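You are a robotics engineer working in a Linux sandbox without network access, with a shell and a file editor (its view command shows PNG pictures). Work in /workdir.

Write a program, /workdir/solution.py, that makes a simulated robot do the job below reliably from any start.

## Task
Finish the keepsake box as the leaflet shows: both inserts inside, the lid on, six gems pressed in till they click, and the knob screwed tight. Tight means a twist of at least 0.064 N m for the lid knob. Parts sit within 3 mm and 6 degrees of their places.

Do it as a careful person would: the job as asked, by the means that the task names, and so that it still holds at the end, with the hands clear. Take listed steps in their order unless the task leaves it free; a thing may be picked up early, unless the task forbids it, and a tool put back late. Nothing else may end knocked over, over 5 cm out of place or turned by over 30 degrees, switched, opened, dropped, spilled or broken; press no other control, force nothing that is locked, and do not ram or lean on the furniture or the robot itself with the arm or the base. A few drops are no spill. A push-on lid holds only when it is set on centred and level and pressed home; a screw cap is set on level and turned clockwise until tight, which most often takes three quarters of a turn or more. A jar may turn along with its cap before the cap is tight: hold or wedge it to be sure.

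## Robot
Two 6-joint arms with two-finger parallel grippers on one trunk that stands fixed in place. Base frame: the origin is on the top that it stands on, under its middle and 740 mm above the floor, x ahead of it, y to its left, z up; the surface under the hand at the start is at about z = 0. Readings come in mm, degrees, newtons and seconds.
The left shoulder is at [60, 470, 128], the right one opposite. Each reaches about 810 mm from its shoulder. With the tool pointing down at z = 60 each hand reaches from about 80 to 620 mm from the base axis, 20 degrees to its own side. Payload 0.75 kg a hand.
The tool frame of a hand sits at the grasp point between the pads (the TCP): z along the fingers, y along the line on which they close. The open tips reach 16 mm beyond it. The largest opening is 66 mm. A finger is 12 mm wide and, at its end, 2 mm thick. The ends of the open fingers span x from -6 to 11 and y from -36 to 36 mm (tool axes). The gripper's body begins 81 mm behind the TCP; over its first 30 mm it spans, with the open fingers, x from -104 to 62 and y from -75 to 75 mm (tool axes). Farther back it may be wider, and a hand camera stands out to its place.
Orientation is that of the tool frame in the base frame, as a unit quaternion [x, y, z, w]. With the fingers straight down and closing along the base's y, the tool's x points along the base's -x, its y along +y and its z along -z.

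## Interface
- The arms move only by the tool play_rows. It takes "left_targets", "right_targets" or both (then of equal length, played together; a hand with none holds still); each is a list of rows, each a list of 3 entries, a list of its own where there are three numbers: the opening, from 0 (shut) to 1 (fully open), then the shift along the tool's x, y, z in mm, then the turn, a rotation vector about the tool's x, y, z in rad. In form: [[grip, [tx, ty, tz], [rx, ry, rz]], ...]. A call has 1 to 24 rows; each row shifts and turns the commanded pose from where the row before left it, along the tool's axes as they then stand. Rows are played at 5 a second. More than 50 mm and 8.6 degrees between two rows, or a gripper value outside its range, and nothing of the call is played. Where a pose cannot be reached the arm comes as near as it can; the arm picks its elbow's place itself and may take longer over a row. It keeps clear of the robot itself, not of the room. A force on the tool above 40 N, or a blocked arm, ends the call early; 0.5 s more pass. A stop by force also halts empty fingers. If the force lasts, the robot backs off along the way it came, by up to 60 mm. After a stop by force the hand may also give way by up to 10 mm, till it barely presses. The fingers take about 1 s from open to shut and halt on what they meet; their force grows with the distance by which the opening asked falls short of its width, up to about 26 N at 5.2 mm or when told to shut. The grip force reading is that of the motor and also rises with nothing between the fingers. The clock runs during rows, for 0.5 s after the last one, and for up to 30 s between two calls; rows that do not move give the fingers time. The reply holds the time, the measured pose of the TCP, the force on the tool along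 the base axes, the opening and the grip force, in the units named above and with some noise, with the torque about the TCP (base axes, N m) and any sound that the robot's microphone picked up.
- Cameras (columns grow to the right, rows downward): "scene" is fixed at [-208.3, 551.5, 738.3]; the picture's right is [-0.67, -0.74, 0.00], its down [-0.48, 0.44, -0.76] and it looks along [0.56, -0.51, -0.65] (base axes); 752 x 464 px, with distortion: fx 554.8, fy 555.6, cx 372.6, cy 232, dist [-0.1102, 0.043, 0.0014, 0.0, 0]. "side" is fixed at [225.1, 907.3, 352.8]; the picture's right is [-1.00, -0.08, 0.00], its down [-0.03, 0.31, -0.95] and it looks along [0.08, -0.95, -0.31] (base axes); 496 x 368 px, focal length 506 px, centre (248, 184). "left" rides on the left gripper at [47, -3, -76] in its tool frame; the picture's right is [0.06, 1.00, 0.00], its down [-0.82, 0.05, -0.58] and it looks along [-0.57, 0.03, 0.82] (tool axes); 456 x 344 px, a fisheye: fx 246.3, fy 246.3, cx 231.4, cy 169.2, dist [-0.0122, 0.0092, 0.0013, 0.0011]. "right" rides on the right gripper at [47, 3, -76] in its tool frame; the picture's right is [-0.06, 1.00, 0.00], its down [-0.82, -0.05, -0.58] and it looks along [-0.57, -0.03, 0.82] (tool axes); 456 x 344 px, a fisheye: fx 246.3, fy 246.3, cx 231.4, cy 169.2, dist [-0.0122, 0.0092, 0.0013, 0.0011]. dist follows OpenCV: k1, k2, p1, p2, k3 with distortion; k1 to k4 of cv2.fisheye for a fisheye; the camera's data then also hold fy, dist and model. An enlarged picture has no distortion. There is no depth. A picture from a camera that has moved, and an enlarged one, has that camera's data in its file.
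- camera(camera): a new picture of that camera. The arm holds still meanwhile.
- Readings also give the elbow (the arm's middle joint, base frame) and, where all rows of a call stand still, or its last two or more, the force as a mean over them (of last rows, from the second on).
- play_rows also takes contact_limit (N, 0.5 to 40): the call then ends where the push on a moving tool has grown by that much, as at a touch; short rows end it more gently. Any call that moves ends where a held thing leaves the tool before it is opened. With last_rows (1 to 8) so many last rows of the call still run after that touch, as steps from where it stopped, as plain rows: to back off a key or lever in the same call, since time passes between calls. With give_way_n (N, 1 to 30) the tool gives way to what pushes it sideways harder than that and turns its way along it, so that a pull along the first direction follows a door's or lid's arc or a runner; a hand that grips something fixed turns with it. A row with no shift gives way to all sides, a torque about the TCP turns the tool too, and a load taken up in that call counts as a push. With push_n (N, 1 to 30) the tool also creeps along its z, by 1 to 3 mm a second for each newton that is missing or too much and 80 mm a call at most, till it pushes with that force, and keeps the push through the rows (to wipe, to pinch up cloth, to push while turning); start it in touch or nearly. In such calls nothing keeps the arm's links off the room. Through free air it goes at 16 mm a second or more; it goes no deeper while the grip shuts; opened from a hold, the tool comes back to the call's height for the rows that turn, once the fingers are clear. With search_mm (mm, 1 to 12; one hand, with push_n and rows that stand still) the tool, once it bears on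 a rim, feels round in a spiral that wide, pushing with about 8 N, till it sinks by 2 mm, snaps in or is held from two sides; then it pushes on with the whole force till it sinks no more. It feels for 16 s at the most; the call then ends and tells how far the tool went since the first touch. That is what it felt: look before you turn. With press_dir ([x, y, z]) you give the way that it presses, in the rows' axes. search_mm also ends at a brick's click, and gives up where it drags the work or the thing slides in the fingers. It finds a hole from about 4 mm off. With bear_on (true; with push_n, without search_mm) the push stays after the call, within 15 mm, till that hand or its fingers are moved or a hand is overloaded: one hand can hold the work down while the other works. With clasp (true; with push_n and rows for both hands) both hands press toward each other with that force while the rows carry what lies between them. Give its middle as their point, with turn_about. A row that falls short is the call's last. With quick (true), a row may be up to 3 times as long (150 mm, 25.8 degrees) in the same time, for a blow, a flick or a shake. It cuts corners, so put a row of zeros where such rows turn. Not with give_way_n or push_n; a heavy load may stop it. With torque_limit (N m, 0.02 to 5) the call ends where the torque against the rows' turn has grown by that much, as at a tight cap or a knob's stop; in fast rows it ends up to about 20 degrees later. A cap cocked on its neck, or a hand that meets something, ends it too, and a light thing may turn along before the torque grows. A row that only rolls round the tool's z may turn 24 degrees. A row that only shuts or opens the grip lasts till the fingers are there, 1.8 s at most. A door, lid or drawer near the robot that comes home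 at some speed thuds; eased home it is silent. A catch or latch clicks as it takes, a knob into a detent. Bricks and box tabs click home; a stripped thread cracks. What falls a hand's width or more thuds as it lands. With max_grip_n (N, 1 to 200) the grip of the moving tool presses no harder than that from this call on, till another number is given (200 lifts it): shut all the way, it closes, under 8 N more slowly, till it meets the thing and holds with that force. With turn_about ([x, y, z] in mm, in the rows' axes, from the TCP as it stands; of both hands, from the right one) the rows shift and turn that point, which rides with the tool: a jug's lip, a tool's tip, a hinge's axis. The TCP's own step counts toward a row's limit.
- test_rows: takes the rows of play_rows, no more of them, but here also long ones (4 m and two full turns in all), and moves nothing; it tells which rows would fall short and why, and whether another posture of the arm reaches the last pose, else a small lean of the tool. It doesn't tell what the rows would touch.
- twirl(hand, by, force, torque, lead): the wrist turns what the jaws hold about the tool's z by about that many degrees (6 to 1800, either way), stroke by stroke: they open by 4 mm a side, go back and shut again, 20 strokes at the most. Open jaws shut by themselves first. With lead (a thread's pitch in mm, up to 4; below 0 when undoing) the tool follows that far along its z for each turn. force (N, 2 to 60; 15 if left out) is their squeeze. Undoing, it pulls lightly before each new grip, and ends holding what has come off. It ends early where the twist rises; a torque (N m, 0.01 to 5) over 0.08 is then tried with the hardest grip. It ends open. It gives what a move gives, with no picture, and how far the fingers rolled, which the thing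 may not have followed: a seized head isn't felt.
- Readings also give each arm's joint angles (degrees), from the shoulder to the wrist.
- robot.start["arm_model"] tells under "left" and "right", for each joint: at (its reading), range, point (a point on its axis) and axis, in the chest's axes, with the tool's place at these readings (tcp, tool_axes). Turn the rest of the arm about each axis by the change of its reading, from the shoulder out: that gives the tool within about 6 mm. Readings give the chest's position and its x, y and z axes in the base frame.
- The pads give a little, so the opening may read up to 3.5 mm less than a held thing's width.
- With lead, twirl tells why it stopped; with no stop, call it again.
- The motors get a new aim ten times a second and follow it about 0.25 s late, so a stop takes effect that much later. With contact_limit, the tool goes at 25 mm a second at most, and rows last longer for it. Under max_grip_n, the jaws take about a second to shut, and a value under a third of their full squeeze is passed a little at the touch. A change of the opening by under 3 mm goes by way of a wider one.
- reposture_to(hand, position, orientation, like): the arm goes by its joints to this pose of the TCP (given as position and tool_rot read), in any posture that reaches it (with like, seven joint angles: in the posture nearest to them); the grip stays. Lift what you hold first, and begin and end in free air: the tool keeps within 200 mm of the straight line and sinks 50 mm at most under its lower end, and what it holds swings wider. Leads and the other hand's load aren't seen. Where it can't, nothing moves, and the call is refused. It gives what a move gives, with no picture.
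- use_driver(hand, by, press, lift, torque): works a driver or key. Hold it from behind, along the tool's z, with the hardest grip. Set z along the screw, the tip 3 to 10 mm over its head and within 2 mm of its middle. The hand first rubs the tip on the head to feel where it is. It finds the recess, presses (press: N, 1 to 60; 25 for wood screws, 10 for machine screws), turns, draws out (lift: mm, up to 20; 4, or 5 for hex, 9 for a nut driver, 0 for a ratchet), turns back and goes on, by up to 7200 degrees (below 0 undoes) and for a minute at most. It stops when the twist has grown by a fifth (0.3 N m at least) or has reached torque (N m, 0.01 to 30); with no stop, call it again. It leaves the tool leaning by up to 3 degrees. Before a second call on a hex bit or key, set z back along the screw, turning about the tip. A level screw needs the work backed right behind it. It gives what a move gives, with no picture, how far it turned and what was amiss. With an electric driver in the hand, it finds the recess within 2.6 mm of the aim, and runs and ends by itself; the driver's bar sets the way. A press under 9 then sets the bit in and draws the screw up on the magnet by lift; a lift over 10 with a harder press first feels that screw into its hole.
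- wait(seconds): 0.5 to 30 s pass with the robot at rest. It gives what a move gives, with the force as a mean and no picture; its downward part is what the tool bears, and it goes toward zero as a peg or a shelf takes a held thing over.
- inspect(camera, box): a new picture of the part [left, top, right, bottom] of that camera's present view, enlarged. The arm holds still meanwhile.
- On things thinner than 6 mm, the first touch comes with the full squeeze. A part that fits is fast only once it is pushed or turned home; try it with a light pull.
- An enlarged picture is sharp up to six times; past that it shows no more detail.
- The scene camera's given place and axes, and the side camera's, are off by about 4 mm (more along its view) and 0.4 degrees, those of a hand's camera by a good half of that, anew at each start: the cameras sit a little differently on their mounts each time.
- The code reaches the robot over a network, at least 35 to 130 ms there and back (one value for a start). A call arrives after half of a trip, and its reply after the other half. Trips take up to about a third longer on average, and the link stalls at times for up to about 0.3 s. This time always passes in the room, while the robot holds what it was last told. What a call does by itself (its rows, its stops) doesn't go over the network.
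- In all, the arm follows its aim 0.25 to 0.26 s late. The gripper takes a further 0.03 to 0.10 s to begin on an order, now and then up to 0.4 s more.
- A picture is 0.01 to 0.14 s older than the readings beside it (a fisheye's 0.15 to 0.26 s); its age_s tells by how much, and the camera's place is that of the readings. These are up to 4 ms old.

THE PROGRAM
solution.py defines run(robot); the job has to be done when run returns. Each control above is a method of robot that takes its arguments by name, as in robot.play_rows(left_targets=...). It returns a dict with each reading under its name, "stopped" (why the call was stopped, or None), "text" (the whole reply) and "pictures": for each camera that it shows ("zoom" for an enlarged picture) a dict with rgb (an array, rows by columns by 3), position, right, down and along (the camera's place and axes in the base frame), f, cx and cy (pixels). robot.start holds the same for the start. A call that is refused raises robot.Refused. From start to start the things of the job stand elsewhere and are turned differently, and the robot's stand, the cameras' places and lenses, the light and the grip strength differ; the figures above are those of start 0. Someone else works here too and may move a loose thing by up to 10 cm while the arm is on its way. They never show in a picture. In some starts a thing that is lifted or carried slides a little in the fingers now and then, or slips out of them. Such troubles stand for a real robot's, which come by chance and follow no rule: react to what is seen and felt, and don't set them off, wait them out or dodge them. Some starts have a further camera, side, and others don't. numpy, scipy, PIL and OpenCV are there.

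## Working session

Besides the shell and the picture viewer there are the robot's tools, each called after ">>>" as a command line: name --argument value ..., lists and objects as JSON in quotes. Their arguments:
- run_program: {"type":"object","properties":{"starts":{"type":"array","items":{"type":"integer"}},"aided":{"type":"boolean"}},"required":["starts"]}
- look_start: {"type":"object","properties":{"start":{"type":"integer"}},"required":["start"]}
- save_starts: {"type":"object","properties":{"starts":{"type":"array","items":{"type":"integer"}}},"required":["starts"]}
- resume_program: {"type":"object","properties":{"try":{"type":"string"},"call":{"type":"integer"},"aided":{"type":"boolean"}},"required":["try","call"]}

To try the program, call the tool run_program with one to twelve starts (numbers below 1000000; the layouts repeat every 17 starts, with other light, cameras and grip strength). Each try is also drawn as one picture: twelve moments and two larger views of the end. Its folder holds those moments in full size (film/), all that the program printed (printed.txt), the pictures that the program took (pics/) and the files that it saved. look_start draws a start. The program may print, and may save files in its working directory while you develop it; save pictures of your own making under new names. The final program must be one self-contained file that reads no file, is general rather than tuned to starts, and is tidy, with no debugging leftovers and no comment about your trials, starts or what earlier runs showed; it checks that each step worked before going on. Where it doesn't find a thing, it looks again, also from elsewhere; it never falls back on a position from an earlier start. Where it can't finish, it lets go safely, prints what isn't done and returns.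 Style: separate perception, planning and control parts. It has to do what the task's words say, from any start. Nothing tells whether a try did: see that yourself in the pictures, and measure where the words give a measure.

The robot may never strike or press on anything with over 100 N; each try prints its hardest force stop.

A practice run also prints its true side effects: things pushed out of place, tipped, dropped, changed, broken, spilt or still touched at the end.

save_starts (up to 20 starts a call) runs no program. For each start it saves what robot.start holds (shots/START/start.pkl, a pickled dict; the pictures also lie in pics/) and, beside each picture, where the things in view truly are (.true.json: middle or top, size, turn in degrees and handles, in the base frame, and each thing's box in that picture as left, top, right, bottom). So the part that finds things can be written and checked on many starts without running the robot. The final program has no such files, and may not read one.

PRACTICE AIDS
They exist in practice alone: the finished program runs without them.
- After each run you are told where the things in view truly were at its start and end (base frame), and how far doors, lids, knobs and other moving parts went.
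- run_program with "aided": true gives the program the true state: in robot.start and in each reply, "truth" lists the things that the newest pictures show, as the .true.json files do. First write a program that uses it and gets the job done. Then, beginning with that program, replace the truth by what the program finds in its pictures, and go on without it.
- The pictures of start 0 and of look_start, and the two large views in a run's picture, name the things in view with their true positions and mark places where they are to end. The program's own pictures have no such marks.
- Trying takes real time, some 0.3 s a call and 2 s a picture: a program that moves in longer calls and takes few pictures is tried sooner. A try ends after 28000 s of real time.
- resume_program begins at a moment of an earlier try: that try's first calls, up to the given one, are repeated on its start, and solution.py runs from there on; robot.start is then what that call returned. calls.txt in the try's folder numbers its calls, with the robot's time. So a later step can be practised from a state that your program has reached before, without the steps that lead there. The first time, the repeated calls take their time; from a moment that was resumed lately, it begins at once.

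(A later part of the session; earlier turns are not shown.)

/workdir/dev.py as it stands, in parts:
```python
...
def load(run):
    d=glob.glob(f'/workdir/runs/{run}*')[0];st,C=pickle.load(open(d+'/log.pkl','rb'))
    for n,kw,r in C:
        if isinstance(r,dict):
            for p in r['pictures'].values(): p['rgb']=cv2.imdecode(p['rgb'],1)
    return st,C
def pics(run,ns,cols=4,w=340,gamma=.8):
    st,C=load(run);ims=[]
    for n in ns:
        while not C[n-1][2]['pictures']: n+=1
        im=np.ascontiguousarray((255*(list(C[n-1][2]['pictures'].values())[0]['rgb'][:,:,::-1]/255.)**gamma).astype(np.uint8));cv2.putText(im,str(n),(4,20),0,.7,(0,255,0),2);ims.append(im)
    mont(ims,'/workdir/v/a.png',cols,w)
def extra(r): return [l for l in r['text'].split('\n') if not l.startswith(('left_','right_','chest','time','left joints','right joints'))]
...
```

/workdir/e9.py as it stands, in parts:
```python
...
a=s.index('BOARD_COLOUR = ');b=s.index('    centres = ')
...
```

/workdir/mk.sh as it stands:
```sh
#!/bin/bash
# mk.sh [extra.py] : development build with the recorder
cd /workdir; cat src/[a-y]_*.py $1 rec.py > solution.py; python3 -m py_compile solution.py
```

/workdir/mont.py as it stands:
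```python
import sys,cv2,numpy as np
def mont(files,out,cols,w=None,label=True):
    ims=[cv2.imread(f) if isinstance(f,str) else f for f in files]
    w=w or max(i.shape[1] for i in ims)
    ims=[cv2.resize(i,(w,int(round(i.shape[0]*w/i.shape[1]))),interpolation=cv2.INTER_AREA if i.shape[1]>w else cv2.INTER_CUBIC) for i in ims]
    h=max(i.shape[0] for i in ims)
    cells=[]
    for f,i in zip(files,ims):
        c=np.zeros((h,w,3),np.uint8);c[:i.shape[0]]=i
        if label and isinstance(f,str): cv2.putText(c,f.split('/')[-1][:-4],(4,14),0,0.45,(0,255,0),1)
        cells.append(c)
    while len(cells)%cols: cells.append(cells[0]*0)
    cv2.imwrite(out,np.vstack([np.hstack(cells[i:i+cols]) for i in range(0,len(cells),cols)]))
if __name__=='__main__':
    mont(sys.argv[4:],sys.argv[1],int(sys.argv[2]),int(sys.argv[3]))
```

>>> run_program --starts '[412,413,414,415,416]'

```text
start 412: the program ran to its end; ended at 1558 s after 646 calls; force stops 0; side effects: none; picture: runs/037_start412/film.png
truly, at the start (base frame, mm): ring insert middle [285.0, 319.0, 20.0], turned 148.0 degrees; earring insert middle [420.0, -399.0, 11.0], turned -49.0 degrees; keepsake box lid middle [269.0, 129.0, 20.0], turned 88.0 degrees; oval gem middle [292.0, 2.0, 14.0], turned 89.0 degrees; oval gem middle [227.0, -193.0, 14.0], turned 178.0 degrees; square gem middle [446.0, -67.0, 14.0], turned 140.0 degrees; square gem middle [205.0, 27.0, 14.0], turned 59.0 degrees; round gem middle [292.0, -394.0, 6.0], turned -90.0 degrees; round gem middle [259.0, -340.0, 6.0], turned 52.0 degrees; lid knob middle [219.0, -310.0, 22.0], turned -105.0 degrees; yellow oval gem middle [320.0, -173.0, 14.0], turned -70.0 degrees; red square gem middle [265.0, -228.0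, 14.0], turned -70.0 degrees; keepsake box middle [370.0, 37.0, 28.0], turned -90.0 degrees; keepsake box project board middle [350.0, 37.0, 4.0], turned -90.0 degrees; keepsake box leaflet middle [605.0, 12.0, 133.0], turned -90.0 degrees
truly, at the end (base frame, mm): ring insert middle [374.0, 91.0, 26.0], turned 89.0 degrees; earring insert middle [373.0, -13.0, 25.0], turned 89.0 degrees; keepsake box lid middle [373.0, 39.0, 54.0], turned 89.0 degrees; oval gem middle [374.0, 75.0, 64.0], turned 88.0 degrees; oval gem middle [373.0, 3.0, 64.0], turned 86.0 degrees; square gem middle [374.0, 101.0, 64.0], turned -1.0 degrees; square gem middle [372.0, -23.0, 64.0], turned 89.0 degrees; round gem middle [372.0, -48.0, 64.0], turned -28.0 degrees; round gem middle [375.0, 126.0, 64.0], turned 35.0 degrees; lid knob middle [373.0, 39.0, 71.0], turned -128.0 degrees; pink t-shirt middle [326.0, 577.0, 32.0], its own corners (two of the hem, then the upper outer ends) [[240.0, 562.0, 2.0], [318.0, 581.0, 1.0], [374.0, 478.0, 1.0], [269.0, 650.0, 1.0]], the middle of its top edge [415.0, 549.0, 2.0], 20% lying open; red square gem middle [265.0, -228.0, 14.0], turned -70.0 degrees; yellow oval gem middle [320.0, -173.0, 14.0], turned -70.0 degrees; keepsake box middle [374.0, 39.0, 28.0], turned -91.0 degrees; keepsake box project board middle [350.0, 37.0, 4.0], turned -90.0 degrees
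The keepsake box is finished.

start 413: the program ran to its end; ended at 1931 s after 779 calls; force stops 1, the hardest at 40 N; side effects: none; picture: runs/037_start413/film.png
truly, at the start (base frame, mm): ring insert middle [226.0, 63.0, 20.0], turned -74.0 degrees; earring insert middle [428.0, -386.0, 16.0], turned -2.0 degrees; keepsake box lid middle [433.0, 272.0, 20.0], turned 93.0 degrees; oval gem middle [275.0, -133.0, 14.0], turned -15.0 degrees; oval gem middle [243.0, -347.0, 14.0], turned -30.0 degrees; square gem middle [131.0, -57.0, 6.0], turned -3.0 degrees; square gem middle [432.0, 8.0, 14.0], turned 11.0 degrees; round gem middle [510.0, -293.0, 6.0], turned 135.0 degrees; round gem middle [556.0, -279.0, 6.0], turned 110.0 degrees; lid knob middle [417.0, -452.0, 14.0], turned -130.0 degrees; keepsake box middle [370.0, -13.0, 28.0], turned -90.0 degrees; keepsake box project board middle [350.0, -13.0, 4.0], turned -90.0 degrees; yellow oval gem middle [320.0, -223.0, 14.0], turned -70.0 degrees; red square gem middle [265.0, -278.0, 14.0], turned -70.0 degrees; keepsake box leaflet middle [602.0, 12.0, 133.0], turned -90.0 degrees
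truly, at the end (base frame, mm): ring insert middle [284.0, 19.0, 26.0], turned -120.0 degrees; earring insert middle [233.0, -69.0, 25.0], turned 60.0 degrees; keepsake box lid middle [258.0, -24.0, 54.0], turned 60.0 degrees; oval gem middle [276.0, 8.0, 64.0], turned 60.0 degrees; oval gem middle [241.0, -55.0, 64.0], turned 61.0 degrees; square gem middle [228.0, -78.0, 64.0], turned -29.0 degrees; square gem middle [289.0, 30.0, 64.0], turned -120.0 degrees; round gem middle [301.0, 52.0, 64.0], turned -89.0 degrees; round gem middle [215.0, -99.0, 64.0], turned -135.0 degrees; lid knob middle [258.0, -24.0, 71.0], turned -70.0 degrees; red square gem middle [265.0, -278.0, 14.0], turned -70.0 degrees; pink t-shirt middle [328.0, 528.0, 24.0], its own corners (two of the hem, then the upper outer ends) [[239.0, 512.0, 2.0], [317.0, 532.0, 1.0], [372.0, 430.0, 1.0], [269.0, 600.0, 1.0]], the middle of its top edge [418.0, 495.0, 2.0], 21% lying open; yellow oval gem middle [320.0, -223.0, 14.0], turned -70.0 degrees; keepsake box leaflet middle [426.0, 294.0, 34.0], turned -84.0 degrees; keepsake box middle [258.0, -24.0, 28.0], turned -120.0 degrees
Fitting the ring insert: the ring insert isn't in its seat.
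Fitting the ring insert: the box isn't where it was.
Fitting the ring insert: the ring insert isn't in its seat.
Fitting the left square gem: the square gem isn't where it was.
The keepsake box is finished.

start 414: the program ran to its end; ended at 1569 s after 663 calls; force stops 0; side effects: none; picture: runs/037_start414/film.png
truly, at the start (base frame, mm): ring insert middle [166.0, 253.0, 20.0], turned 70.0 degrees; earring insert middle [391.0, -307.0, 19.0], turned -73.0 degrees; keepsake box lid middle [316.0, 310.0, 20.0], turned 116.0 degrees; oval gem middle [140.0, 91.0, 8.0], turned -105.0 degrees; oval gem middle [99.0, -198.0, 6.0], turned 47.0 degrees; square gem middle [245.0, -359.0, 6.0], turned -11.0 degrees; square gem middle [333.0, -208.0, 14.0], turned -147.0 degrees; round gem middle [316.0, -103.0, 14.0], turned -60.0 degrees; round gem middle [218.0, -298.0, 14.0], turned 164.0 degrees; lid knob middle [167.0, -88.0, 22.0], turned 82.0 degrees; yellow oval gem middle [270.0, -173.0, 14.0], turned -70.0 degrees; keepsake box middle [320.0, 37.0, 28.0], turned -90.0 degrees; keepsake box project board middle [300.0, 37.0, 4.0], turned -90.0 degrees; red square gem middle [215.0, -228.0, 14.0], turned -70.0 degrees; keepsake box leaflet middle [553.0, 124.0, 133.0], turned -90.0 degrees
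truly, at the end (base frame, mm): ring insert middle [318.0, 88.0, 26.0], turned 90.0 degrees; earring insert middle [318.0, -16.0, 25.0], turned -90.0 degrees; keepsake box lid middle [318.0, 36.0, 54.0], turned 90.0 degrees; oval gem middle [318.0, 72.0, 64.0], turned -90.0 degrees; oval gem middle [318.0, 0.0, 64.0], turned -92.0 degrees; square gem middle [317.0, -26.0, 64.0], turned 90.0 degrees; square gem middle [318.0, 98.0, 64.0], turned 180.0 degrees; round gem middle [318.0, 123.0, 64.0], turned -152.0 degrees; round gem middle [317.0, -51.0, 64.0], turned -168.0 degrees; lid knob middle [318.0, 36.0, 71.0], turned 104.0 degrees; pink t-shirt middle [276.0, 577.0, 32.0], its own corners (two of the hem, then the upper outer ends) [[190.0, 562.0, 2.0], [268.0, 581.0, 1.0], [324.0, 478.0, 1.0], [219.0, 650.0, 1.0]], the middle of its top edge [365.0, 549.0, 2.0], 20% lying open; red square gem middle [215.0, -228.0, 14.0], turned -70.0 degrees; yellow oval gem middle [270.0, -173.0, 14.0], turned -70.0 degrees; keepsake box middle [318.0, 36.0, 28.0], turned -90.0 degrees; keepsake box project board middle [300.0, 37.0, 4.0], turned -90.0 degrees; keepsake box leaflet middle [553.0, 124.0, 133.0], turned -90.0 degrees
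The keepsake box is finished.

start 415: the program ran to its end; ended at 1429 s after 608 calls; force stops 0; side effects: none; picture: runs/037_start415/film.png
truly, at the start (base frame, mm): ring insert middle [206.0, 394.0, 20.0], turned 38.0 degrees; earring insert middle [188.0, -282.0, 18.0], turned -139.0 degrees; keepsake box lid middle [354.0, 370.0, 20.0], turned -77.0 degrees; oval gem middle [155.0, 43.0, 14.0], turned 65.0 degrees; oval gem middle [247.0, -22.0, 14.0], turned -111.0 degrees; square gem middle [171.0, -202.0, 14.0], turned -30.0 degrees; square gem middle [197.0, 167.0, 14.0], turned 166.0 degrees; round gem middle [444.0, -251.0, 14.0], turned -178.0 degrees; round gem middle [254.0, 55.0, 14.0], turned 19.0 degrees; lid knob middle [344.0, -151.0, 22.0], turned -166.0 degrees; pink t-shirt middle [276.0, 626.0, 32.0], its own corners (two of the hem, then the upper outer ends) [[191.0, 612.0, 2.0], [268.0, 630.0, 1.0], [324.0, 528.0, 1.0], [219.0, 700.0, 1.0]], the middle of its top edge [366.0, 599.0, 2.0], 20% lying open; red square gem middle [215.0, -178.0, 14.0], turned -70.0 degrees; yellow oval gem middle [270.0, -123.0, 14.0], turned -70.0 degrees; keepsake box middle [320.0, 87.0, 28.0], turned -90.0 degrees
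truly, at the end (base frame, mm): ring insert middle [326.0, 146.0, 26.0], turned -90.0 degrees; earring insert middle [325.0, 44.0, 25.0], turned 90.0 degrees; keepsake box lid middle [325.0, 95.0, 54.0], turned -91.0 degrees; oval gem middle [324.0, 59.0, 64.0], turned 93.0 degrees; oval gem middle [325.0, 131.0, 64.0], turned -88.0 degrees; square gem middle [324.0, 33.0, 64.0], turned -1.0 degrees; square gem middle [326.0, 157.0, 64.0], turned 179.0 degrees; round gem middle [324.0, 8.0, 64.0], turned -132.0 degrees; round gem middle [326.0, 182.0, 64.0], turned -31.0 degrees; lid knob middle [325.0, 95.0, 71.0], turned 161.0 degrees; pink t-shirt middle [276.0, 626.0, 32.0], its own corners (two of the hem, then the upper outer ends) [[191.0, 612.0, 2.0], [268.0, 630.0, 1.0], [324.0, 528.0, 1.0], [219.0, 700.0, 1.0]], the middle of its top edge [366.0, 599.0, 2.0], 20% lying open; red square gem middle [215.0, -178.0, 14.0], turned -70.0 degrees; yellow oval gem middle [270.0, -123.0, 14.0], turned -70.0 degrees; keepsake box middle [325.0, 94.0, 28.0], turned -90.0 degrees; keepsake box project board middle [300.0, 87.0, 4.0], turned -90.0 degrees
The keepsake box is finished.

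start 416: the program ran to its end; ended at 1523 s after 631 calls; force stops 1, the hardest at 49 N; side effects: none; picture: runs/037_start416/film.png
truly, at the start (base frame, mm): ring insert middle [403.0, 74.0, 20.0], turned -110.0 degrees; earring insert middle [152.0, -50.0, 19.0], turned -86.0 degrees; keepsake box lid middle [234.0, 360.0, 20.0], turned -88.0 degrees; oval gem middle [354.0, -190.0, 14.0], turned -77.0 degrees; oval gem middle [351.0, -62.0, 14.0], turned -154.0 degrees; square gem middle [409.0, -250.0, 14.0], turned -13.0 degrees; square gem middle [197.0, 107.0, 14.0], turned -179.0 degrees; round gem middle [208.0, -258.0, 14.0], turned 72.0 degrees; round gem middle [351.0, -299.0, 6.0], turned -11.0 degrees; lid knob middle [409.0, -81.0, 22.0], turned 69.0 degrees; keepsake box middle [320.0, 87.0, 28.0], turned -90.0 degrees; keepsake box project board middle [300.0, 87.0, 4.0], turned -90.0 degrees; yellow oval gem middle [270.0, -123.0, 14.0], turned -70.0 degrees; keepsake box leaflet middle [553.0, 87.0, 133.0], turned -89.0 degrees; red square gem middle [215.0, -178.0, 14.0], turned -70.0 degrees
truly, at the end (base frame, mm): ring insert middle [321.0, 137.0, 26.0], turned -90.0 degrees; earring insert middle [320.0, 35.0, 25.0], turned 89.0 degrees; keepsake box lid middle [319.0, 85.0, 54.0], turned -90.0 degrees; oval gem middle [319.0, 49.0, 64.0], turned 89.0 degrees; oval gem middle [320.0, 121.0, 64.0], turned -90.0 degrees; square gem middle [319.0, 23.0, 64.0], turned -90.0 degrees; square gem middle [320.0, 147.0, 64.0], turned 179.0 degrees; round gem middle [320.0, 172.0, 64.0], turned 44.0 degrees; round gem middle [319.0, -2.0, 64.0], turned -150.0 degrees; lid knob middle [319.0, 85.0, 71.0],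 turned 28.0 degrees; pink t-shirt middle [276.0, 626.0, 32.0], its own corners (two of the hem, then the upper outer ends) [[191.0, 612.0, 2.0], [268.0, 630.0, 1.0], [324.0, 528.0, 1.0], [219.0, 700.0, 1.0]], the middle of its top edge [366.0, 599.0, 2.0], 20% lying open; red square gem middle [215.0, -178.0, 14.0], turned -70.0 degrees; yellow oval gem middle [270.0, -123.0, 14.0], turned -70.0 degrees; keepsake box middle [320.0, 85.0, 28.0], turned -90.0 degrees; keepsake box project board middle [300.0, 87.0, 4.0], turned -90.0 degrees
The keepsake box is finished.
```

```bash
cd /workdir && for s in 401 404 410 411 402; do echo "== $s"; ls runs/036_start$s/pics | grep png | sed 's/.png//' | tr '\n' ' ' | cut -c1-900; echo; done
```

```text
== 401
000_left 000_right 000_scene 000_side 006_left 009_left 011_left 014_left 017_left 021_right 024_right 026_right 029_right 031_right 036_zoom 039_zoom 041_zoom 045_zoom 052_zoom 056_zoom 075_zoom 078_zoom 082_zoom 086_zoom 088_zoom 091_zoom 096_zoom 100_zoom 126_zoom 128_zoom 131_zoom 133_zoom 136_zoom 139_zoom 146_zoom 152_zoom 178_zoom 180_zoom 185_zoom 190_zoom 193_zoom 195_zoom 203_zoom 214_zoom 218_zoom 224_zoom 226_zoom 234_zoom 237_zoom 240_zoom 252_zoom 254_zoom 256_zoom 264_zoom 267_zoom 273_zoom 276_zoom 280_zoom 287_zoom 299_zoom 303_zoom 309_zoom 312_left 314_left 316_left 318_left 320_left 325_right 327_right 329_right 331_right 333_right 337_zoom 341_zoom 343_zoom 347_zoom 353_zoom 356_zoom 362_zoom 365_zoom 368_zoom 383_zoom 385_zoom 387_zoom 395_zoom 398_zoom 401_zoom 403_zoom 411_zoom 421_zoom 424_zoom 430_zoom 432_zoom 439_zoom 441_zoom 443_zoom 453_zoom 455_zoom 457_zo

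== 404
000_left 000_right 000_scene 000_side 006_left 009_left 011_left 014_left 016_left 020_right 023_right 025_right 028_right 030_right 033_zoom 039_zoom 041_zoom 044_zoom 052_zoom 056_zoom 078_zoom 081_zoom 086_zoom 089_zoom 093_zoom 095_zoom 101_zoom 110_zoom 136_zoom 139_zoom 143_zoom 145_zoom 147_zoom 150_zoom 157_zoom 163_zoom 183_zoom 186_zoom 188_zoom 191_zoom 196_zoom 198_zoom 207_zoom 209_zoom 211_zoom 224_zoom 229_left 231_left 233_left 235_left 237_left 242_right 244_right 246_right 248_right 250_right 255_zoom 257_zoom 261_zoom 266_zoom 270_zoom 273_zoom 279_zoom 291_zoom 295_zoom 300_zoom 303_zoom 309_zoom 311_zoom 313_zoom 327_zoom 329_zoom 331_zoom 339_zoom 342_zoom 345_zoom 348_zoom 356_zoom 365_zoom 372_zoom 376_zoom 378_zoom 383_zoom 385_zoom 389_zoom 398_zoom 402_zoom 408_zoom 412_zoom 414_zoom 420_zoom 433_zoom 438_zoom 440_zoom 447_zoom 459_zoom 465_zoom 470_zoom 472_zo

== 410
000_left 000_right 000_scene 000_side 006_left 009_left 011_left 014_left 016_left 020_right 023_right 025_right 028_right 030_right 034_zoom 037_zoom 039_zoom 042_zoom 051_zoom 055_zoom 086_zoom 088_zoom 091_zoom 093_zoom 097_zoom 099_zoom 108_zoom 113_zoom 136_zoom 139_zoom 142_left 144_left 147_left 149_left 151_left 156_right 158_right 160_right 162_right 164_right 170_zoom 172_zoom 175_zoom 190_zoom 192_zoom 195_zoom 197_zoom 199_zoom 203_zoom 208_zoom 212_zoom 228_zoom 230_zoom 232_zoom 236_zoom 241_zoom 243_zoom 249_zoom 252_zoom 256_zoom 270_zoom 273_zoom 278_zoom 280_zoom 287_zoom 298_zoom 301_zoom 307_zoom 310_left 312_left 314_left 316_left 318_left 322_right 324_right 326_right 328_right 330_right 333_zoom 337_zoom 341_zoom 345_zoom 349_zoom 351_zoom 358_zoom 369_zoom 373_zoom 378_zoom 381_zoom 387_zoom 390_zoom 392_zoom 406_zoom 409_zoom 411_zoom 418_zoom 422_zoom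 427_zoom 4

== 411
000_left 000_right 000_scene 000_side 006_left 009_left 011_left 014_left 016_left 020_right 023_right 025_right 028_right 030_right 034_zoom 037_zoom 039_zoom 042_zoom 051_zoom 055_zoom 086_zoom 090_zoom 095_zoom 097_zoom 101_zoom 103_zoom 111_zoom 116_zoom 138_zoom 141_zoom 146_zoom 148_zoom 151_zoom 153_zoom 160_zoom 163_zoom 183_zoom 187_zoom 189_zoom 195_zoom 200_zoom 203_zoom 208_zoom 211_zoom 213_zoom 223_zoom 225_zoom 227_zoom 235_zoom 240_zoom 243_zoom 245_zoom 253_zoom 256_zoom 259_zoom 272_zoom 275_zoom 279_zoom 295_left 297_left 299_left 301_left 303_left 307_right 310_right 312_right 314_right 316_right 320_zoom 324_zoom 327_zoom 334_zoom 339_zoom 344_zoom 347_zoom 357_zoom 360_zoom 362_zoom 377_zoom 379_zoom 381_zoom 390_zoom 393_zoom 397_zoom 399_zoom 405_zoom 408_zoom 410_zoom 426_zoom 430_zoom 434_zoom 437_zoom 442_zoom 453_zoom 457_zoom 462_zoom 465_zoom 471_zoom 473_zo

== 402
000_left 000_right 000_scene 000_side 006_left 009_left 011_left 014_left 016_left 020_right 023_right 025_right 028_right 030_right 034_zoom 037_zoom 041_zoom 044_zoom 052_zoom 059_zoom 086_zoom 090_zoom 095_zoom 097_zoom 101_zoom 104_zoom 111_zoom 116_zoom 131_zoom 134_zoom 139_zoom 142_zoom 145_zoom 147_zoom 153_zoom 160_zoom 182_zoom 184_zoom 189_left 192_left 194_left 196_left 198_left 202_right 205_right 207_right 209_right 211_right 213_zoom 217_zoom 219_zoom 222_zoom 227_zoom 230_zoom 236_zoom 240_zoom 243_zoom 260_zoom 265_zoom 270_zoom 274_zoom 277_zoom 283_zoom 296_zoom 299_zoom 302_zoom 309_zoom 322_zoom 325_zoom 329_zoom 332_zoom 337_zoom 339_zoom 342_zoom 359_zoom 361_zoom 363_zoom 371_zoom 374_zoom 378_zoom 380_zoom 389_zoom 400_zoom 403_zoom 410_zoom 413_zoom 418_zoom 421_zoom 423_zoom 434_zoom 437_zoom 439_zoom 446_zoom 451_zoom 455_zoom 457_zoom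 465_zoom 467_zoom 469_zo
```

View /workdir/runs/037_start413/film.png

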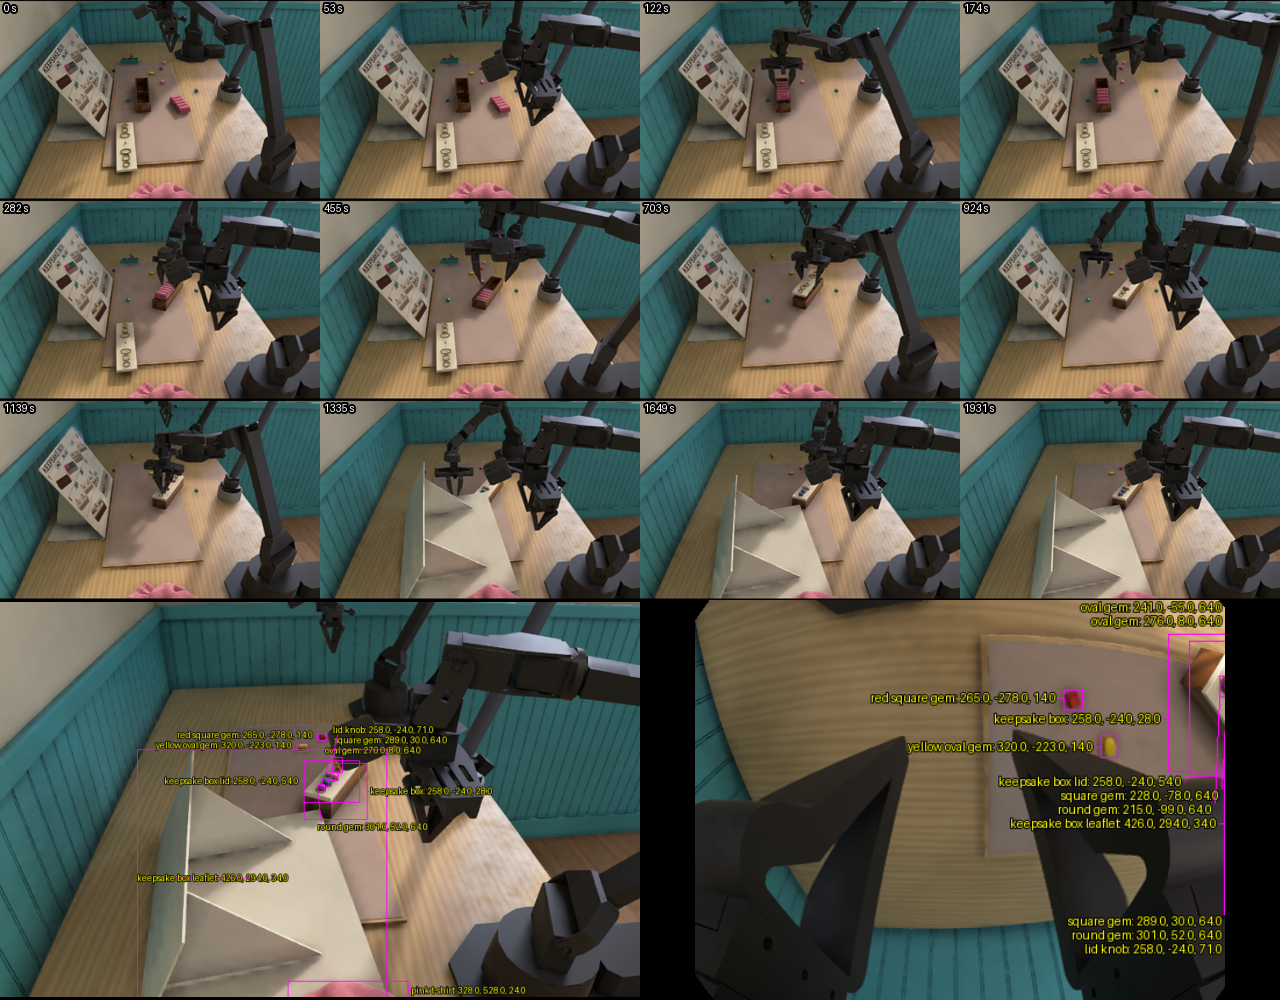

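```bash
cd /workdir; ls runs/037_start413/film; ls runs/037_start413/pics | grep png | sed 's/.png//' | tr '\n' ' ' | cut -c1-700; echo; sed -n 28,75p runs/037_start413/calls.txt | tr '\n' ';' | sed 's/ s play_rows//g'; echo; grep -v "play_rows$\|inspect$\|camera$" runs/037_start413/calls.txt runs/037_start416/calls.txt | head
```

```text
00_0s.png
01_53s.png
02_122s.png
03_174s.png
04_282s.png
05_455s.png
06_703s.png
07_924s.png
08_1139s.png
09_1335s.png
10_1649s.png
11_1931s.png
000_left 000_right 000_scene 000_side 007_left 009_left 012_left 014_left 017_left 021_right 024_right 026_right 029_right 032_right 035_zoom 039_zoom 042_zoom 044_zoom 052_zoom 058_zoom 086_zoom 089_zoom 094_left 096_left 098_left 101_left 103_left 108_right 110_right 113_right 115_right 117_right 123_zoom 126_zoom 129_zoom 133_zoom 135_zoom 142_zoom 154_zoom 156_zoom 159_left 162_left 164_left 166_left 168_left 172_right 174_right 176_right 178_right 180_right 184_zoom 187_zoom 189_zoom 206_zoom 209_zoom 215_left 217_left 219_left 221_left 224_left 227_right 229_right 231_right 233_right 236_right 238_zoom 241_zoom 245_zoom 260_zoom 262_zoom 264_zoom 267_zoom 270_zoom 273_zoom 278_zoom 283

28 83.3;29 83.4 s inspect;30 87.5;31 87.6 s inspect;32 91.9;33 92.0 s inspect;34 95.4;35 97.4;36 99.2;37 101.1;38 103.4;39 103.5 s inspect;40 107.8;41 111.8;42 115.0;43 115.1 s inspect;44 119.3;45 122.5;46 125.6;47 127.6;48 129.4;49 131.0;50 132.6;51 134.2;52 135.8;53 137.8;54 139.3;55 140.9;56 142.5;57 144.1;58 145.7;59 147.3;60 148.9;61 150.3;62 151.8;63 153.8;64 159.4;65 161.0;66 161.1 s inspect;67 164.6;68 164.6 s inspect;69 166.8;70 172.2;71 173.6;72 173.7 s camera;73 178.1;74 178.2 s camera;75 180.8;
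```

```bash
cd /workdir && ./mk.sh && echo ok
```

```text
ok
```

>>> run_program --starts '[413,416]' --aided true

```text
start 413: the program ran to its end; ended at 1993 s after 806 calls; force stops 0; side effects: none; picture: runs/038_start413/film.png
truly, at the start (base frame, mm): ring insert middle [226.0, 63.0, 20.0], turned -74.0 degrees; earring insert middle [428.0, -386.0, 16.0], turned -2.0 degrees; keepsake box lid middle [433.0, 272.0, 20.0], turned 93.0 degrees; oval gem middle [275.0, -133.0, 14.0], turned -15.0 degrees; oval gem middle [243.0, -347.0, 14.0], turned -30.0 degrees; square gem middle [131.0, -57.0, 6.0], turned -3.0 degrees; square gem middle [432.0, 8.0, 14.0], turned 11.0 degrees; round gem middle [510.0, -293.0, 6.0], turned 135.0 degrees; round gem middle [556.0, -279.0, 6.0], turned 110.0 degrees; lid knob middle [417.0, -452.0, 14.0], turned -130.0 degrees; keepsake box middle [370.0, -13.0, 28.0], turned -90.0 degrees; keepsake box project board middle [350.0, -13.0, 4.0], turned -90.0 degrees; yellow oval gem middle [320.0, -223.0, 14.0], turned -70.0 degrees; red square gem middle [265.0, -278.0, 14.0], turned -70.0 degrees; keepsake box leaflet middle [602.0, 12.0, 133.0], turned -90.0 degrees
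truly, at the end (base frame, mm): ring insert middle [369.0, 43.0, 26.0], turned -91.0 degrees; earring insert middle [368.0, -61.0, 25.0], turned 90.0 degrees; keepsake box lid middle [369.0, -8.0, 54.0], turned 89.0 degrees; oval gem middle [369.0, 28.0, 64.0], turned -91.0 degrees; oval gem middle [369.0, -44.0, 64.0], turned -92.0 degrees; square gem middle [368.0, -70.0, 64.0], turned -1.0 degrees; square gem middle [370.0, 54.0, 64.0], turned -91.0 degrees; round gem middle [368.0, -95.0, 64.0], turned 73.0 degrees; round gem middle [370.0, 79.0, 64.0], turned 149.0 degrees; lid knob middle [369.0, -8.0, 71.0], turned -70.0 degrees; red square gem middle [265.0, -278.0, 14.0], turned -70.0 degrees; pink t-shirt middle [326.0, 527.0, 32.0], its own corners (two of the hem, then the upper outer ends) [[240.0, 512.0, 2.0], [318.0, 531.0, 1.0], [374.0, 428.0, 1.0], [269.0, 600.0, 1.0]], the middle of its top edge [415.0, 499.0, 2.0], 20% lying open; yellow oval gem middle [320.0, -223.0, 14.0], turned -70.0 degrees
Fitting the ring insert: the ring insert isn't in its seat.
Fitting the ring insert: what was taken for the ring insert is something else, or lies upside down.
Fitting the left round gem: the round gem slipped out of the fingers.
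The keepsake box is finished.

start 416: the program ran to its end; ended at 1521 s after 639 calls; force stops 0; side effects: none; picture: runs/038_start416/film.png
truly, at the start (base frame, mm): ring insert middle [403.0, 74.0, 20.0], turned -110.0 degrees; earring insert middle [152.0, -50.0, 19.0], turned -86.0 degrees; keepsake box lid middle [234.0, 360.0, 20.0], turned -88.0 degrees; oval gem middle [354.0, -190.0, 14.0], turned -77.0 degrees; oval gem middle [351.0, -62.0, 14.0], turned -154.0 degrees; square gem middle [409.0, -250.0, 14.0], turned -13.0 degrees; square gem middle [197.0, 107.0, 14.0], turned -179.0 degrees; round gem middle [208.0, -258.0, 14.0], turned 72.0 degrees; round gem middle [351.0, -299.0, 6.0], turned -11.0 degrees; lid knob middle [409.0, -81.0, 22.0], turned 69.0 degrees; keepsake box middle [320.0, 87.0, 28.0], turned -90.0 degrees; keepsake box project board middle [300.0, 87.0, 4.0], turned -90.0 degrees; yellow oval gem middle [270.0, -123.0, 14.0], turned -70.0 degrees; keepsake box leaflet middle [553.0, 87.0, 133.0], turned -89.0 degrees; red square gem middle [215.0, -178.0, 14.0], turned -70.0 degrees
truly, at the end (base frame, mm): ring insert middle [321.0, 141.0, 26.0], turned -90.0 degrees; earring insert middle [322.0, 38.0, 25.0], turned 91.0 degrees; keepsake box lid middle [321.0, 89.0, 54.0], turned -90.0 degrees; oval gem middle [321.0, 53.0, 64.0], turned -88.0 degrees; oval gem middle [321.0, 125.0, 64.0], turned -89.0 degrees; square gem middle [321.0, 27.0, 64.0], turned 0.0 degrees; square gem middle [321.0, 151.0, 64.0], turned -180.0 degrees; round gem middle [321.0, 176.0, 64.0], turned -152.0 degrees; round gem middle [321.0, 2.0, 64.0], turned -157.0 degrees; lid knob middle [321.0, 89.0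, 71.0], turned 32.0 degrees; pink t-shirt middle [276.0, 626.0, 32.0], its own corners (two of the hem, then the upper outer ends) [[191.0, 612.0, 2.0], [268.0, 630.0, 1.0], [324.0, 528.0, 1.0], [219.0, 700.0, 1.0]], the middle of its top edge [366.0, 599.0, 2.0], 20% lying open; red square gem middle [215.0, -178.0, 14.0], turned -70.0 degrees; yellow oval gem middle [270.0, -123.0, 14.0], turned -70.0 degrees; keepsake box middle [321.0, 89.0, 28.0], turned -90.0 degrees; keepsake box project board middle [300.0, 87.0, 4.0], turned -90.0 degrees
The keepsake box is finished.
```

```bash
cd /workdir && cat > upics.py <<'E'
# montage of an unaided run's pictures: python3 upics.py RUN t0 t1 [cols w]
import sys,glob,json,cv2,numpy as np
from mont import mont
def listing(run):
    d=glob.glob(f'/workdir/runs/{run}*')[0]
    calls=[l.split() for l in open(d+'/calls.txt')];calls=[c for c in calls if c[-1] in('camera','inspect')]
    P=sorted(p for p in glob.glob(d+'/pics/*.png') if '/000_' not in p)
    return [(int(c[0]),float(c[1]),p) for c,p in zip(calls,P)]
if __name__=='__main__':
    L=[x for x in listing(sys.argv[1]) if float(sys.argv[2])<=x[1]<=float(sys.argv[3]) and ('zoom' in x[2] or len(sys.argv)>6)]
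    ims=[]
    for n,t,p in L:
        im=(255*(cv2.imread(p)/255.)**.8).astype(np.uint8);im=cv2.resize(im,(340,int(340*im.shape[0]/im.shape[1])));cv2.putText(im,f'{n} {t:.0f}s',(4,20),0,.6,(0,255,0),2);ims.append(im)
        j=json.load(open(p[:-4]+'.json'));print(n,t,np.round(j['position']),np.round(j['along'],2))
    mont(ims,'/workdir/v/a.png',int(sys.argv[4]) if len(sys.argv)>4 else 4,int(sys.argv[5]) if len(sys.argv)>5 else 320)
E
rm -f v/a.png; python3 upics.py 037_start413 100 300
```

```text
39 103.5 [221. 108. 149.] [ 0.18 -0.48 -0.86]
43 115.1 [374.  77. 168.] [ 0.03 -0.52 -0.85]
66 161.1 [358.  22. 190.] [ 0.4   0.47 -0.78]
68 164.6 [234.   2. 164.] [ 0.85  0.27 -0.45]
97 236.8 [397.  38. 203.] [-0.54  0.18 -0.82]
99 241.1 [481. 145. 170.] [-0.62 -0.57 -0.53]
102 247.9 [346.  88. 218.] [ 0.32 -0.42 -0.85]
105 259.2 [364. -55. 177.] [ 0.07  0.72 -0.69]
107 263.4 [361. -41. 150.] [ 0.06  0.7  -0.71]
113 275.3 [364. -44. 168.] [ 0.02  0.71 -0.71]
```

View /workdir/v/a.png

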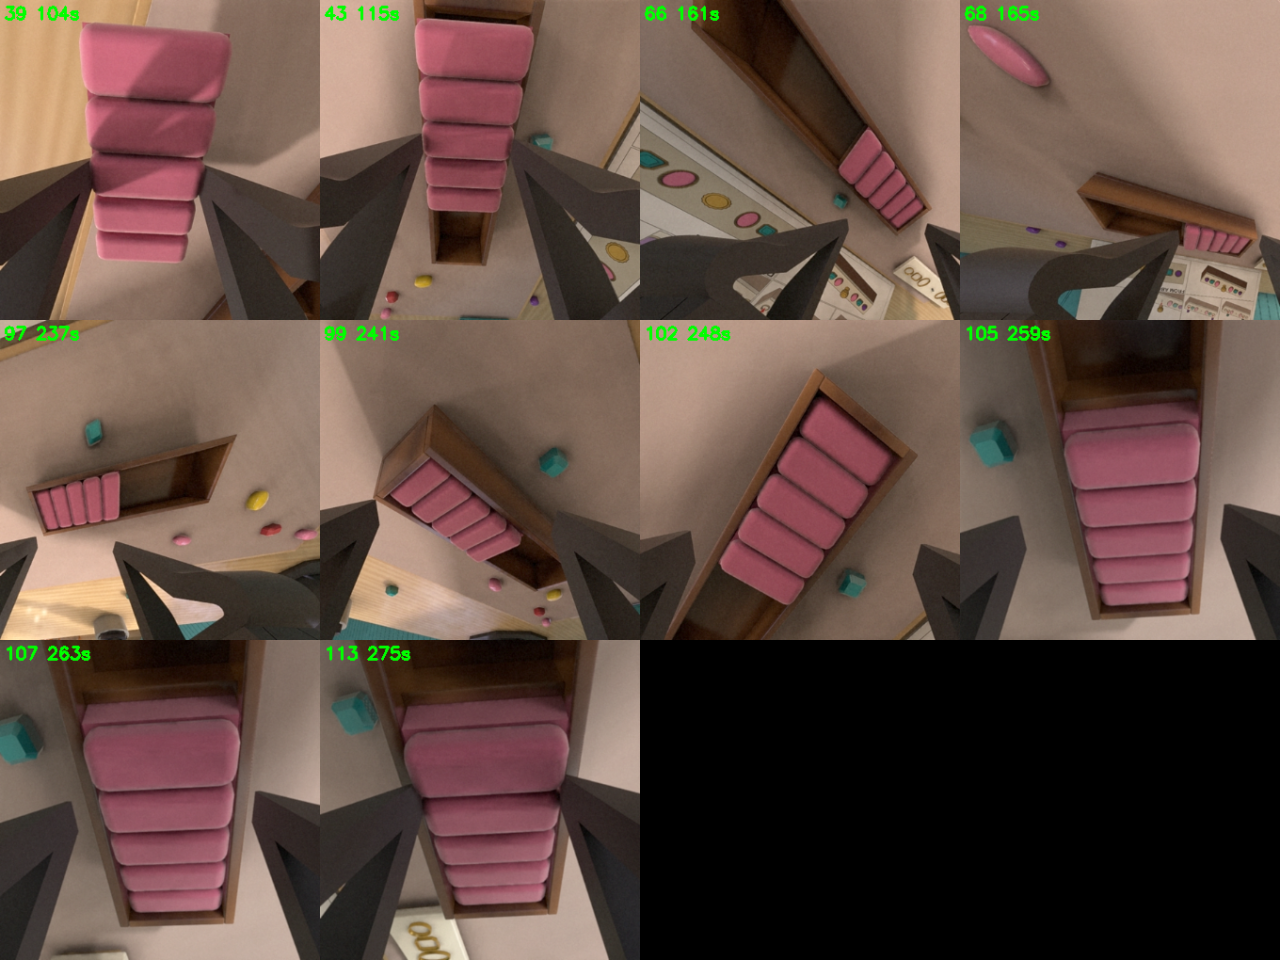

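```bash
cd /workdir && rm -f v/a.png; python3 upics.py 037_start413 1125 1345 6 213 all
```

```text
466 1151.5 [276.  38. 197.] [ 0.58 -0.09 -0.81]
468 1155.9 [240. 134. 168.] [ 0.46 -0.72 -0.53]
470 1160.1 [270.  72. 202.] [ 0.33 -0.45 -0.83]
476 1175.0 [123. -19. 151.] [ 0.35 -0.46 -0.82]
480 1188.2 [245. 135.  77.] [-0.52 -0.83 -0.19]
485 1206.0 [126. -98. 147.] [ 0.08  0.6  -0.8 ]
488 1213.5 [120. -95. 113.] [ 0.08  0.63 -0.77]
493 1221.1 [119. -98. 129.] [ 0.07  0.57 -0.82]
495 1224.7 [ 198. -114.  183.] [ 0.31  0.48 -0.82]
498 1232.6 [ 198. -112.  170.] [ 0.34  0.54 -0.77]
507 1252.1 [ 463. -300.  147.] [ 0.57  0.14 -0.81]
510 1263.9 [ 512. -511.   72.] [ 0.03  0.99 -0.16]
515 1282.3 [ 393. -100.   76.] [ 0.48 -0.86 -0.19]
518 1290.1 [ 290. -233.   78.] [ 0.95 -0.26 -0.18]
522 1304.4 [ 491. -294.  156.] [ 0.31  0.08 -0.95]
525 1311.7 [ 498. -295.  126.] [ 0.31  0.07 -0.95]
531 1323.8 [ 506. -291.  141.] [ 0.12 -0.02 -0.99]
```

View /workdir/v/a.png

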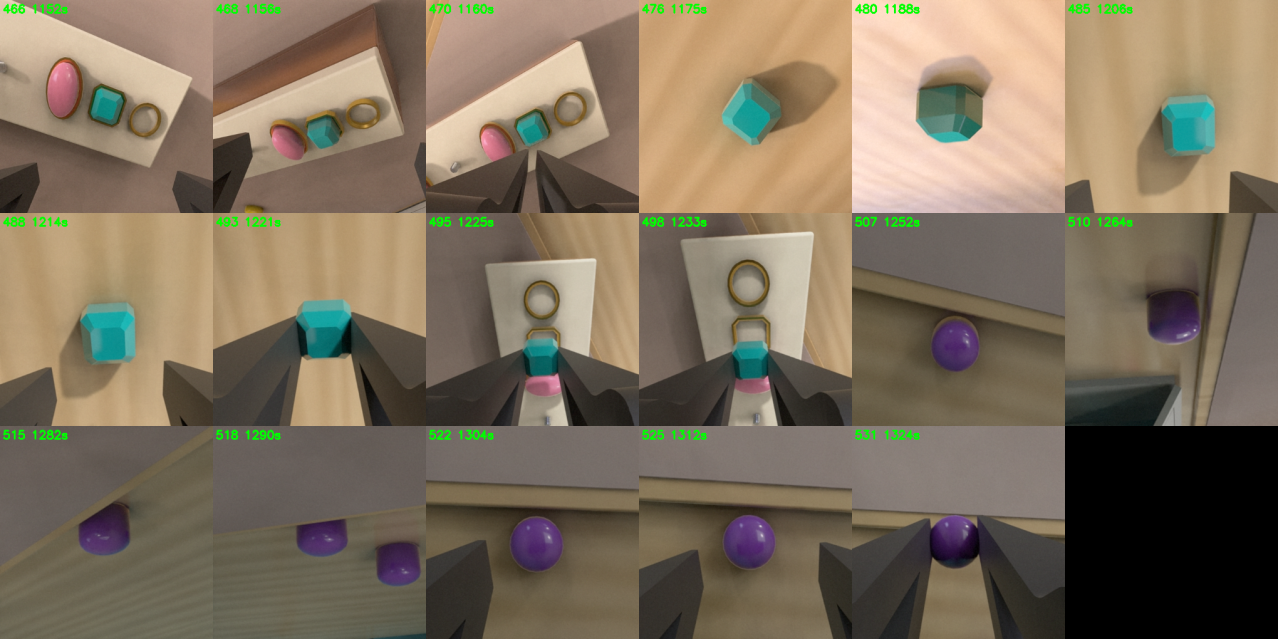

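```bash
cd /workdir && grep -n "^def \|^class \|^[A-Z_, ]* = " src/k_plan.py | cut -c1-150; sed -n '/^def hand_points/,/^def park_pose/p' src/k_plan.py | head -5; sed -n '/^def route/,/^def [a-z_]*(/p' src/k_plan.py; cat runs/037_start413/pics/$(ls runs/037_start413/pics | grep json | sed -n 60p) | tr -d ' \n' | cut -c1-500; echo; sed -n 509,523p runs/037_start413/calls.txt | tr '\n' ';' | sed 's/ s play_rows//g'
```

```text
7:FULL_OPENING, RELEASE_GAP = 66.0, 12.0
8:LONGEST_SPAN, EASY_REACH, SHOULDER_ROOM = 599.0, 560.0, 112.0
9:LEANS = (0, 12, -12, 24, -24)
10:FINGERTIPS_DOWN = turn("y", 180) @ inverse(TIPS)
13:class Step:
21:STEPS = [Step("the ring insert", "ring insert", shift(-51, 0, 5), 35.0, 13.0),
29:def hand_points():
40:BLADE, BODY = hand_points()
43:def blades(tool, openings):
47:def clearance(points, screens):
58:def hand_room(tool, openings, screens):
64:def strain(arm, tool):
78:def fitters(arms, seat):
84:class Grasp:
101:class Transfer:
108:def takes(arms, part, ways, scene, screens):
131:def plan_fitting(arms, part, step, scene, screens):
153:def plan_touch(arms, place, hold, screens, roll=None):
169:def stance(kind, yaw, lean):
178:def free_spots(arms, part, seat, scene, screens):
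193:def stands(arm, kind, grasp, attitude, spot, screens):
206:def plan_stopover(arms, arm, kind, grasp, spots, step, scene, screens):
220:def plan_shifting(arms, part, step, scene, screens):
236:def plan_drag(arms, part, screens):
250:def plan_unwedging(arms, part, scene):
260:def vantages(arms, thing, screens, lean, away, height, headings=range(0, 360, 15)):
279:def top_vantage(arms, thing, screens, failures=0):
289:def seat_vantages(arms, thing, work, screens):
298:def side_vantage(arms, thing, screens, earlier):
311:def raised(model, tool, height):
319:def above(arm, tool, rise):
323:def route(arm, goal, screens):
345:def survey_poses(side, round_):
354:def park_pose(side):
358:def box_vantage(arm, goal, work):
def hand_points():
    """Points on one shut finger, and on the gripper's body with its cameras, in the tool frame."""
    back = np.r_[0:30:4, 30:73:7]
    half, inner, outer = (np.interp(back, (0, 30, 72), row) for row in ((5.2, 15.2, 29), (0, 1.5, 4), (1.6, 11.4, 27)))
    blade = np.vstack([np.c_[half * share, y, -back] for share in np.linspace(-1, 1, 5) for y in (inner, outer)])
def route(arm, goal, screens):
    """The poses on the way to the goal: up, across as low as is safe, and down."""
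    model, here = arm.model, arm.model.tool(arm.aim)
    if np.linalg.norm((goal - here)[:2, 3]) < 20 and np.abs(arm.joints(goal) - arm.aim)[3:].max() < 15:
        return [goal]
    carried = apply(inverse(arm.load.hold), arm.load.part.kind.hull.vertices) if arm.load else np.zeros((1, 3))
    routes = [(-np.inf, [goal])]
    for height, ahead in [(88, 0)] * bool(arm.load) + [(115, 0), (145, 0), (180, 0), (220, 0), (160, 70)]:
        ends = [raised(model, shift(ahead * (end[0, 3] < 250), 0, 0) @ end, height) for end in (here, goal)]
        angles = [model.solve(end) for end in ends]
        if all(q is not None and model.room(q) > 2 for q in angles):
            tools = [model.tool(q) for q in model.line(*angles)]
            room = min(min(hand_room(tool, (FULL_OPENING,), screens), clearance(apply(tool, carried), screens))
                       for tool in tools)
            vias = [via for via, end in zip(ends, (here, goal)) if np.linalg.norm((via - end)[:3, 3]) > 5]
            routes.append((room - height / 50 - ahead / 10, vias + [goal]))
            if room > 15:
                break
    note("route", height, max(r[0] for r in routes)) if height > 115 else None
    return max(routes, key=lambda route: route[0])[1]


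def survey_poses(side, round_):
{"position":[297.3,220.5,316.5],"right":[-0.9994,-0.0312,-0.0072],"down":[-0.0291,0.7902,0.6122],"along":[-0.0134,0.6122,-0.7906],"f":246.3,"cx":231.4,"cy":169.2,"fy":246.3,"dist":[-0.0122,0.0092,0.0013,0.0011],"model":"fisheye","age_s":0.229}

509 1263.8;510 1263.9 s inspect;511 1270.1;512 1275.7;513 1281.0;514 1282.2;515 1282.3 s inspect;516 1288.2;517 1290.0;518 1290.1 s inspect;519 1297.4;520 1302.8;521 1304.3;522 1304.4 s inspect;523 1308.4;
```

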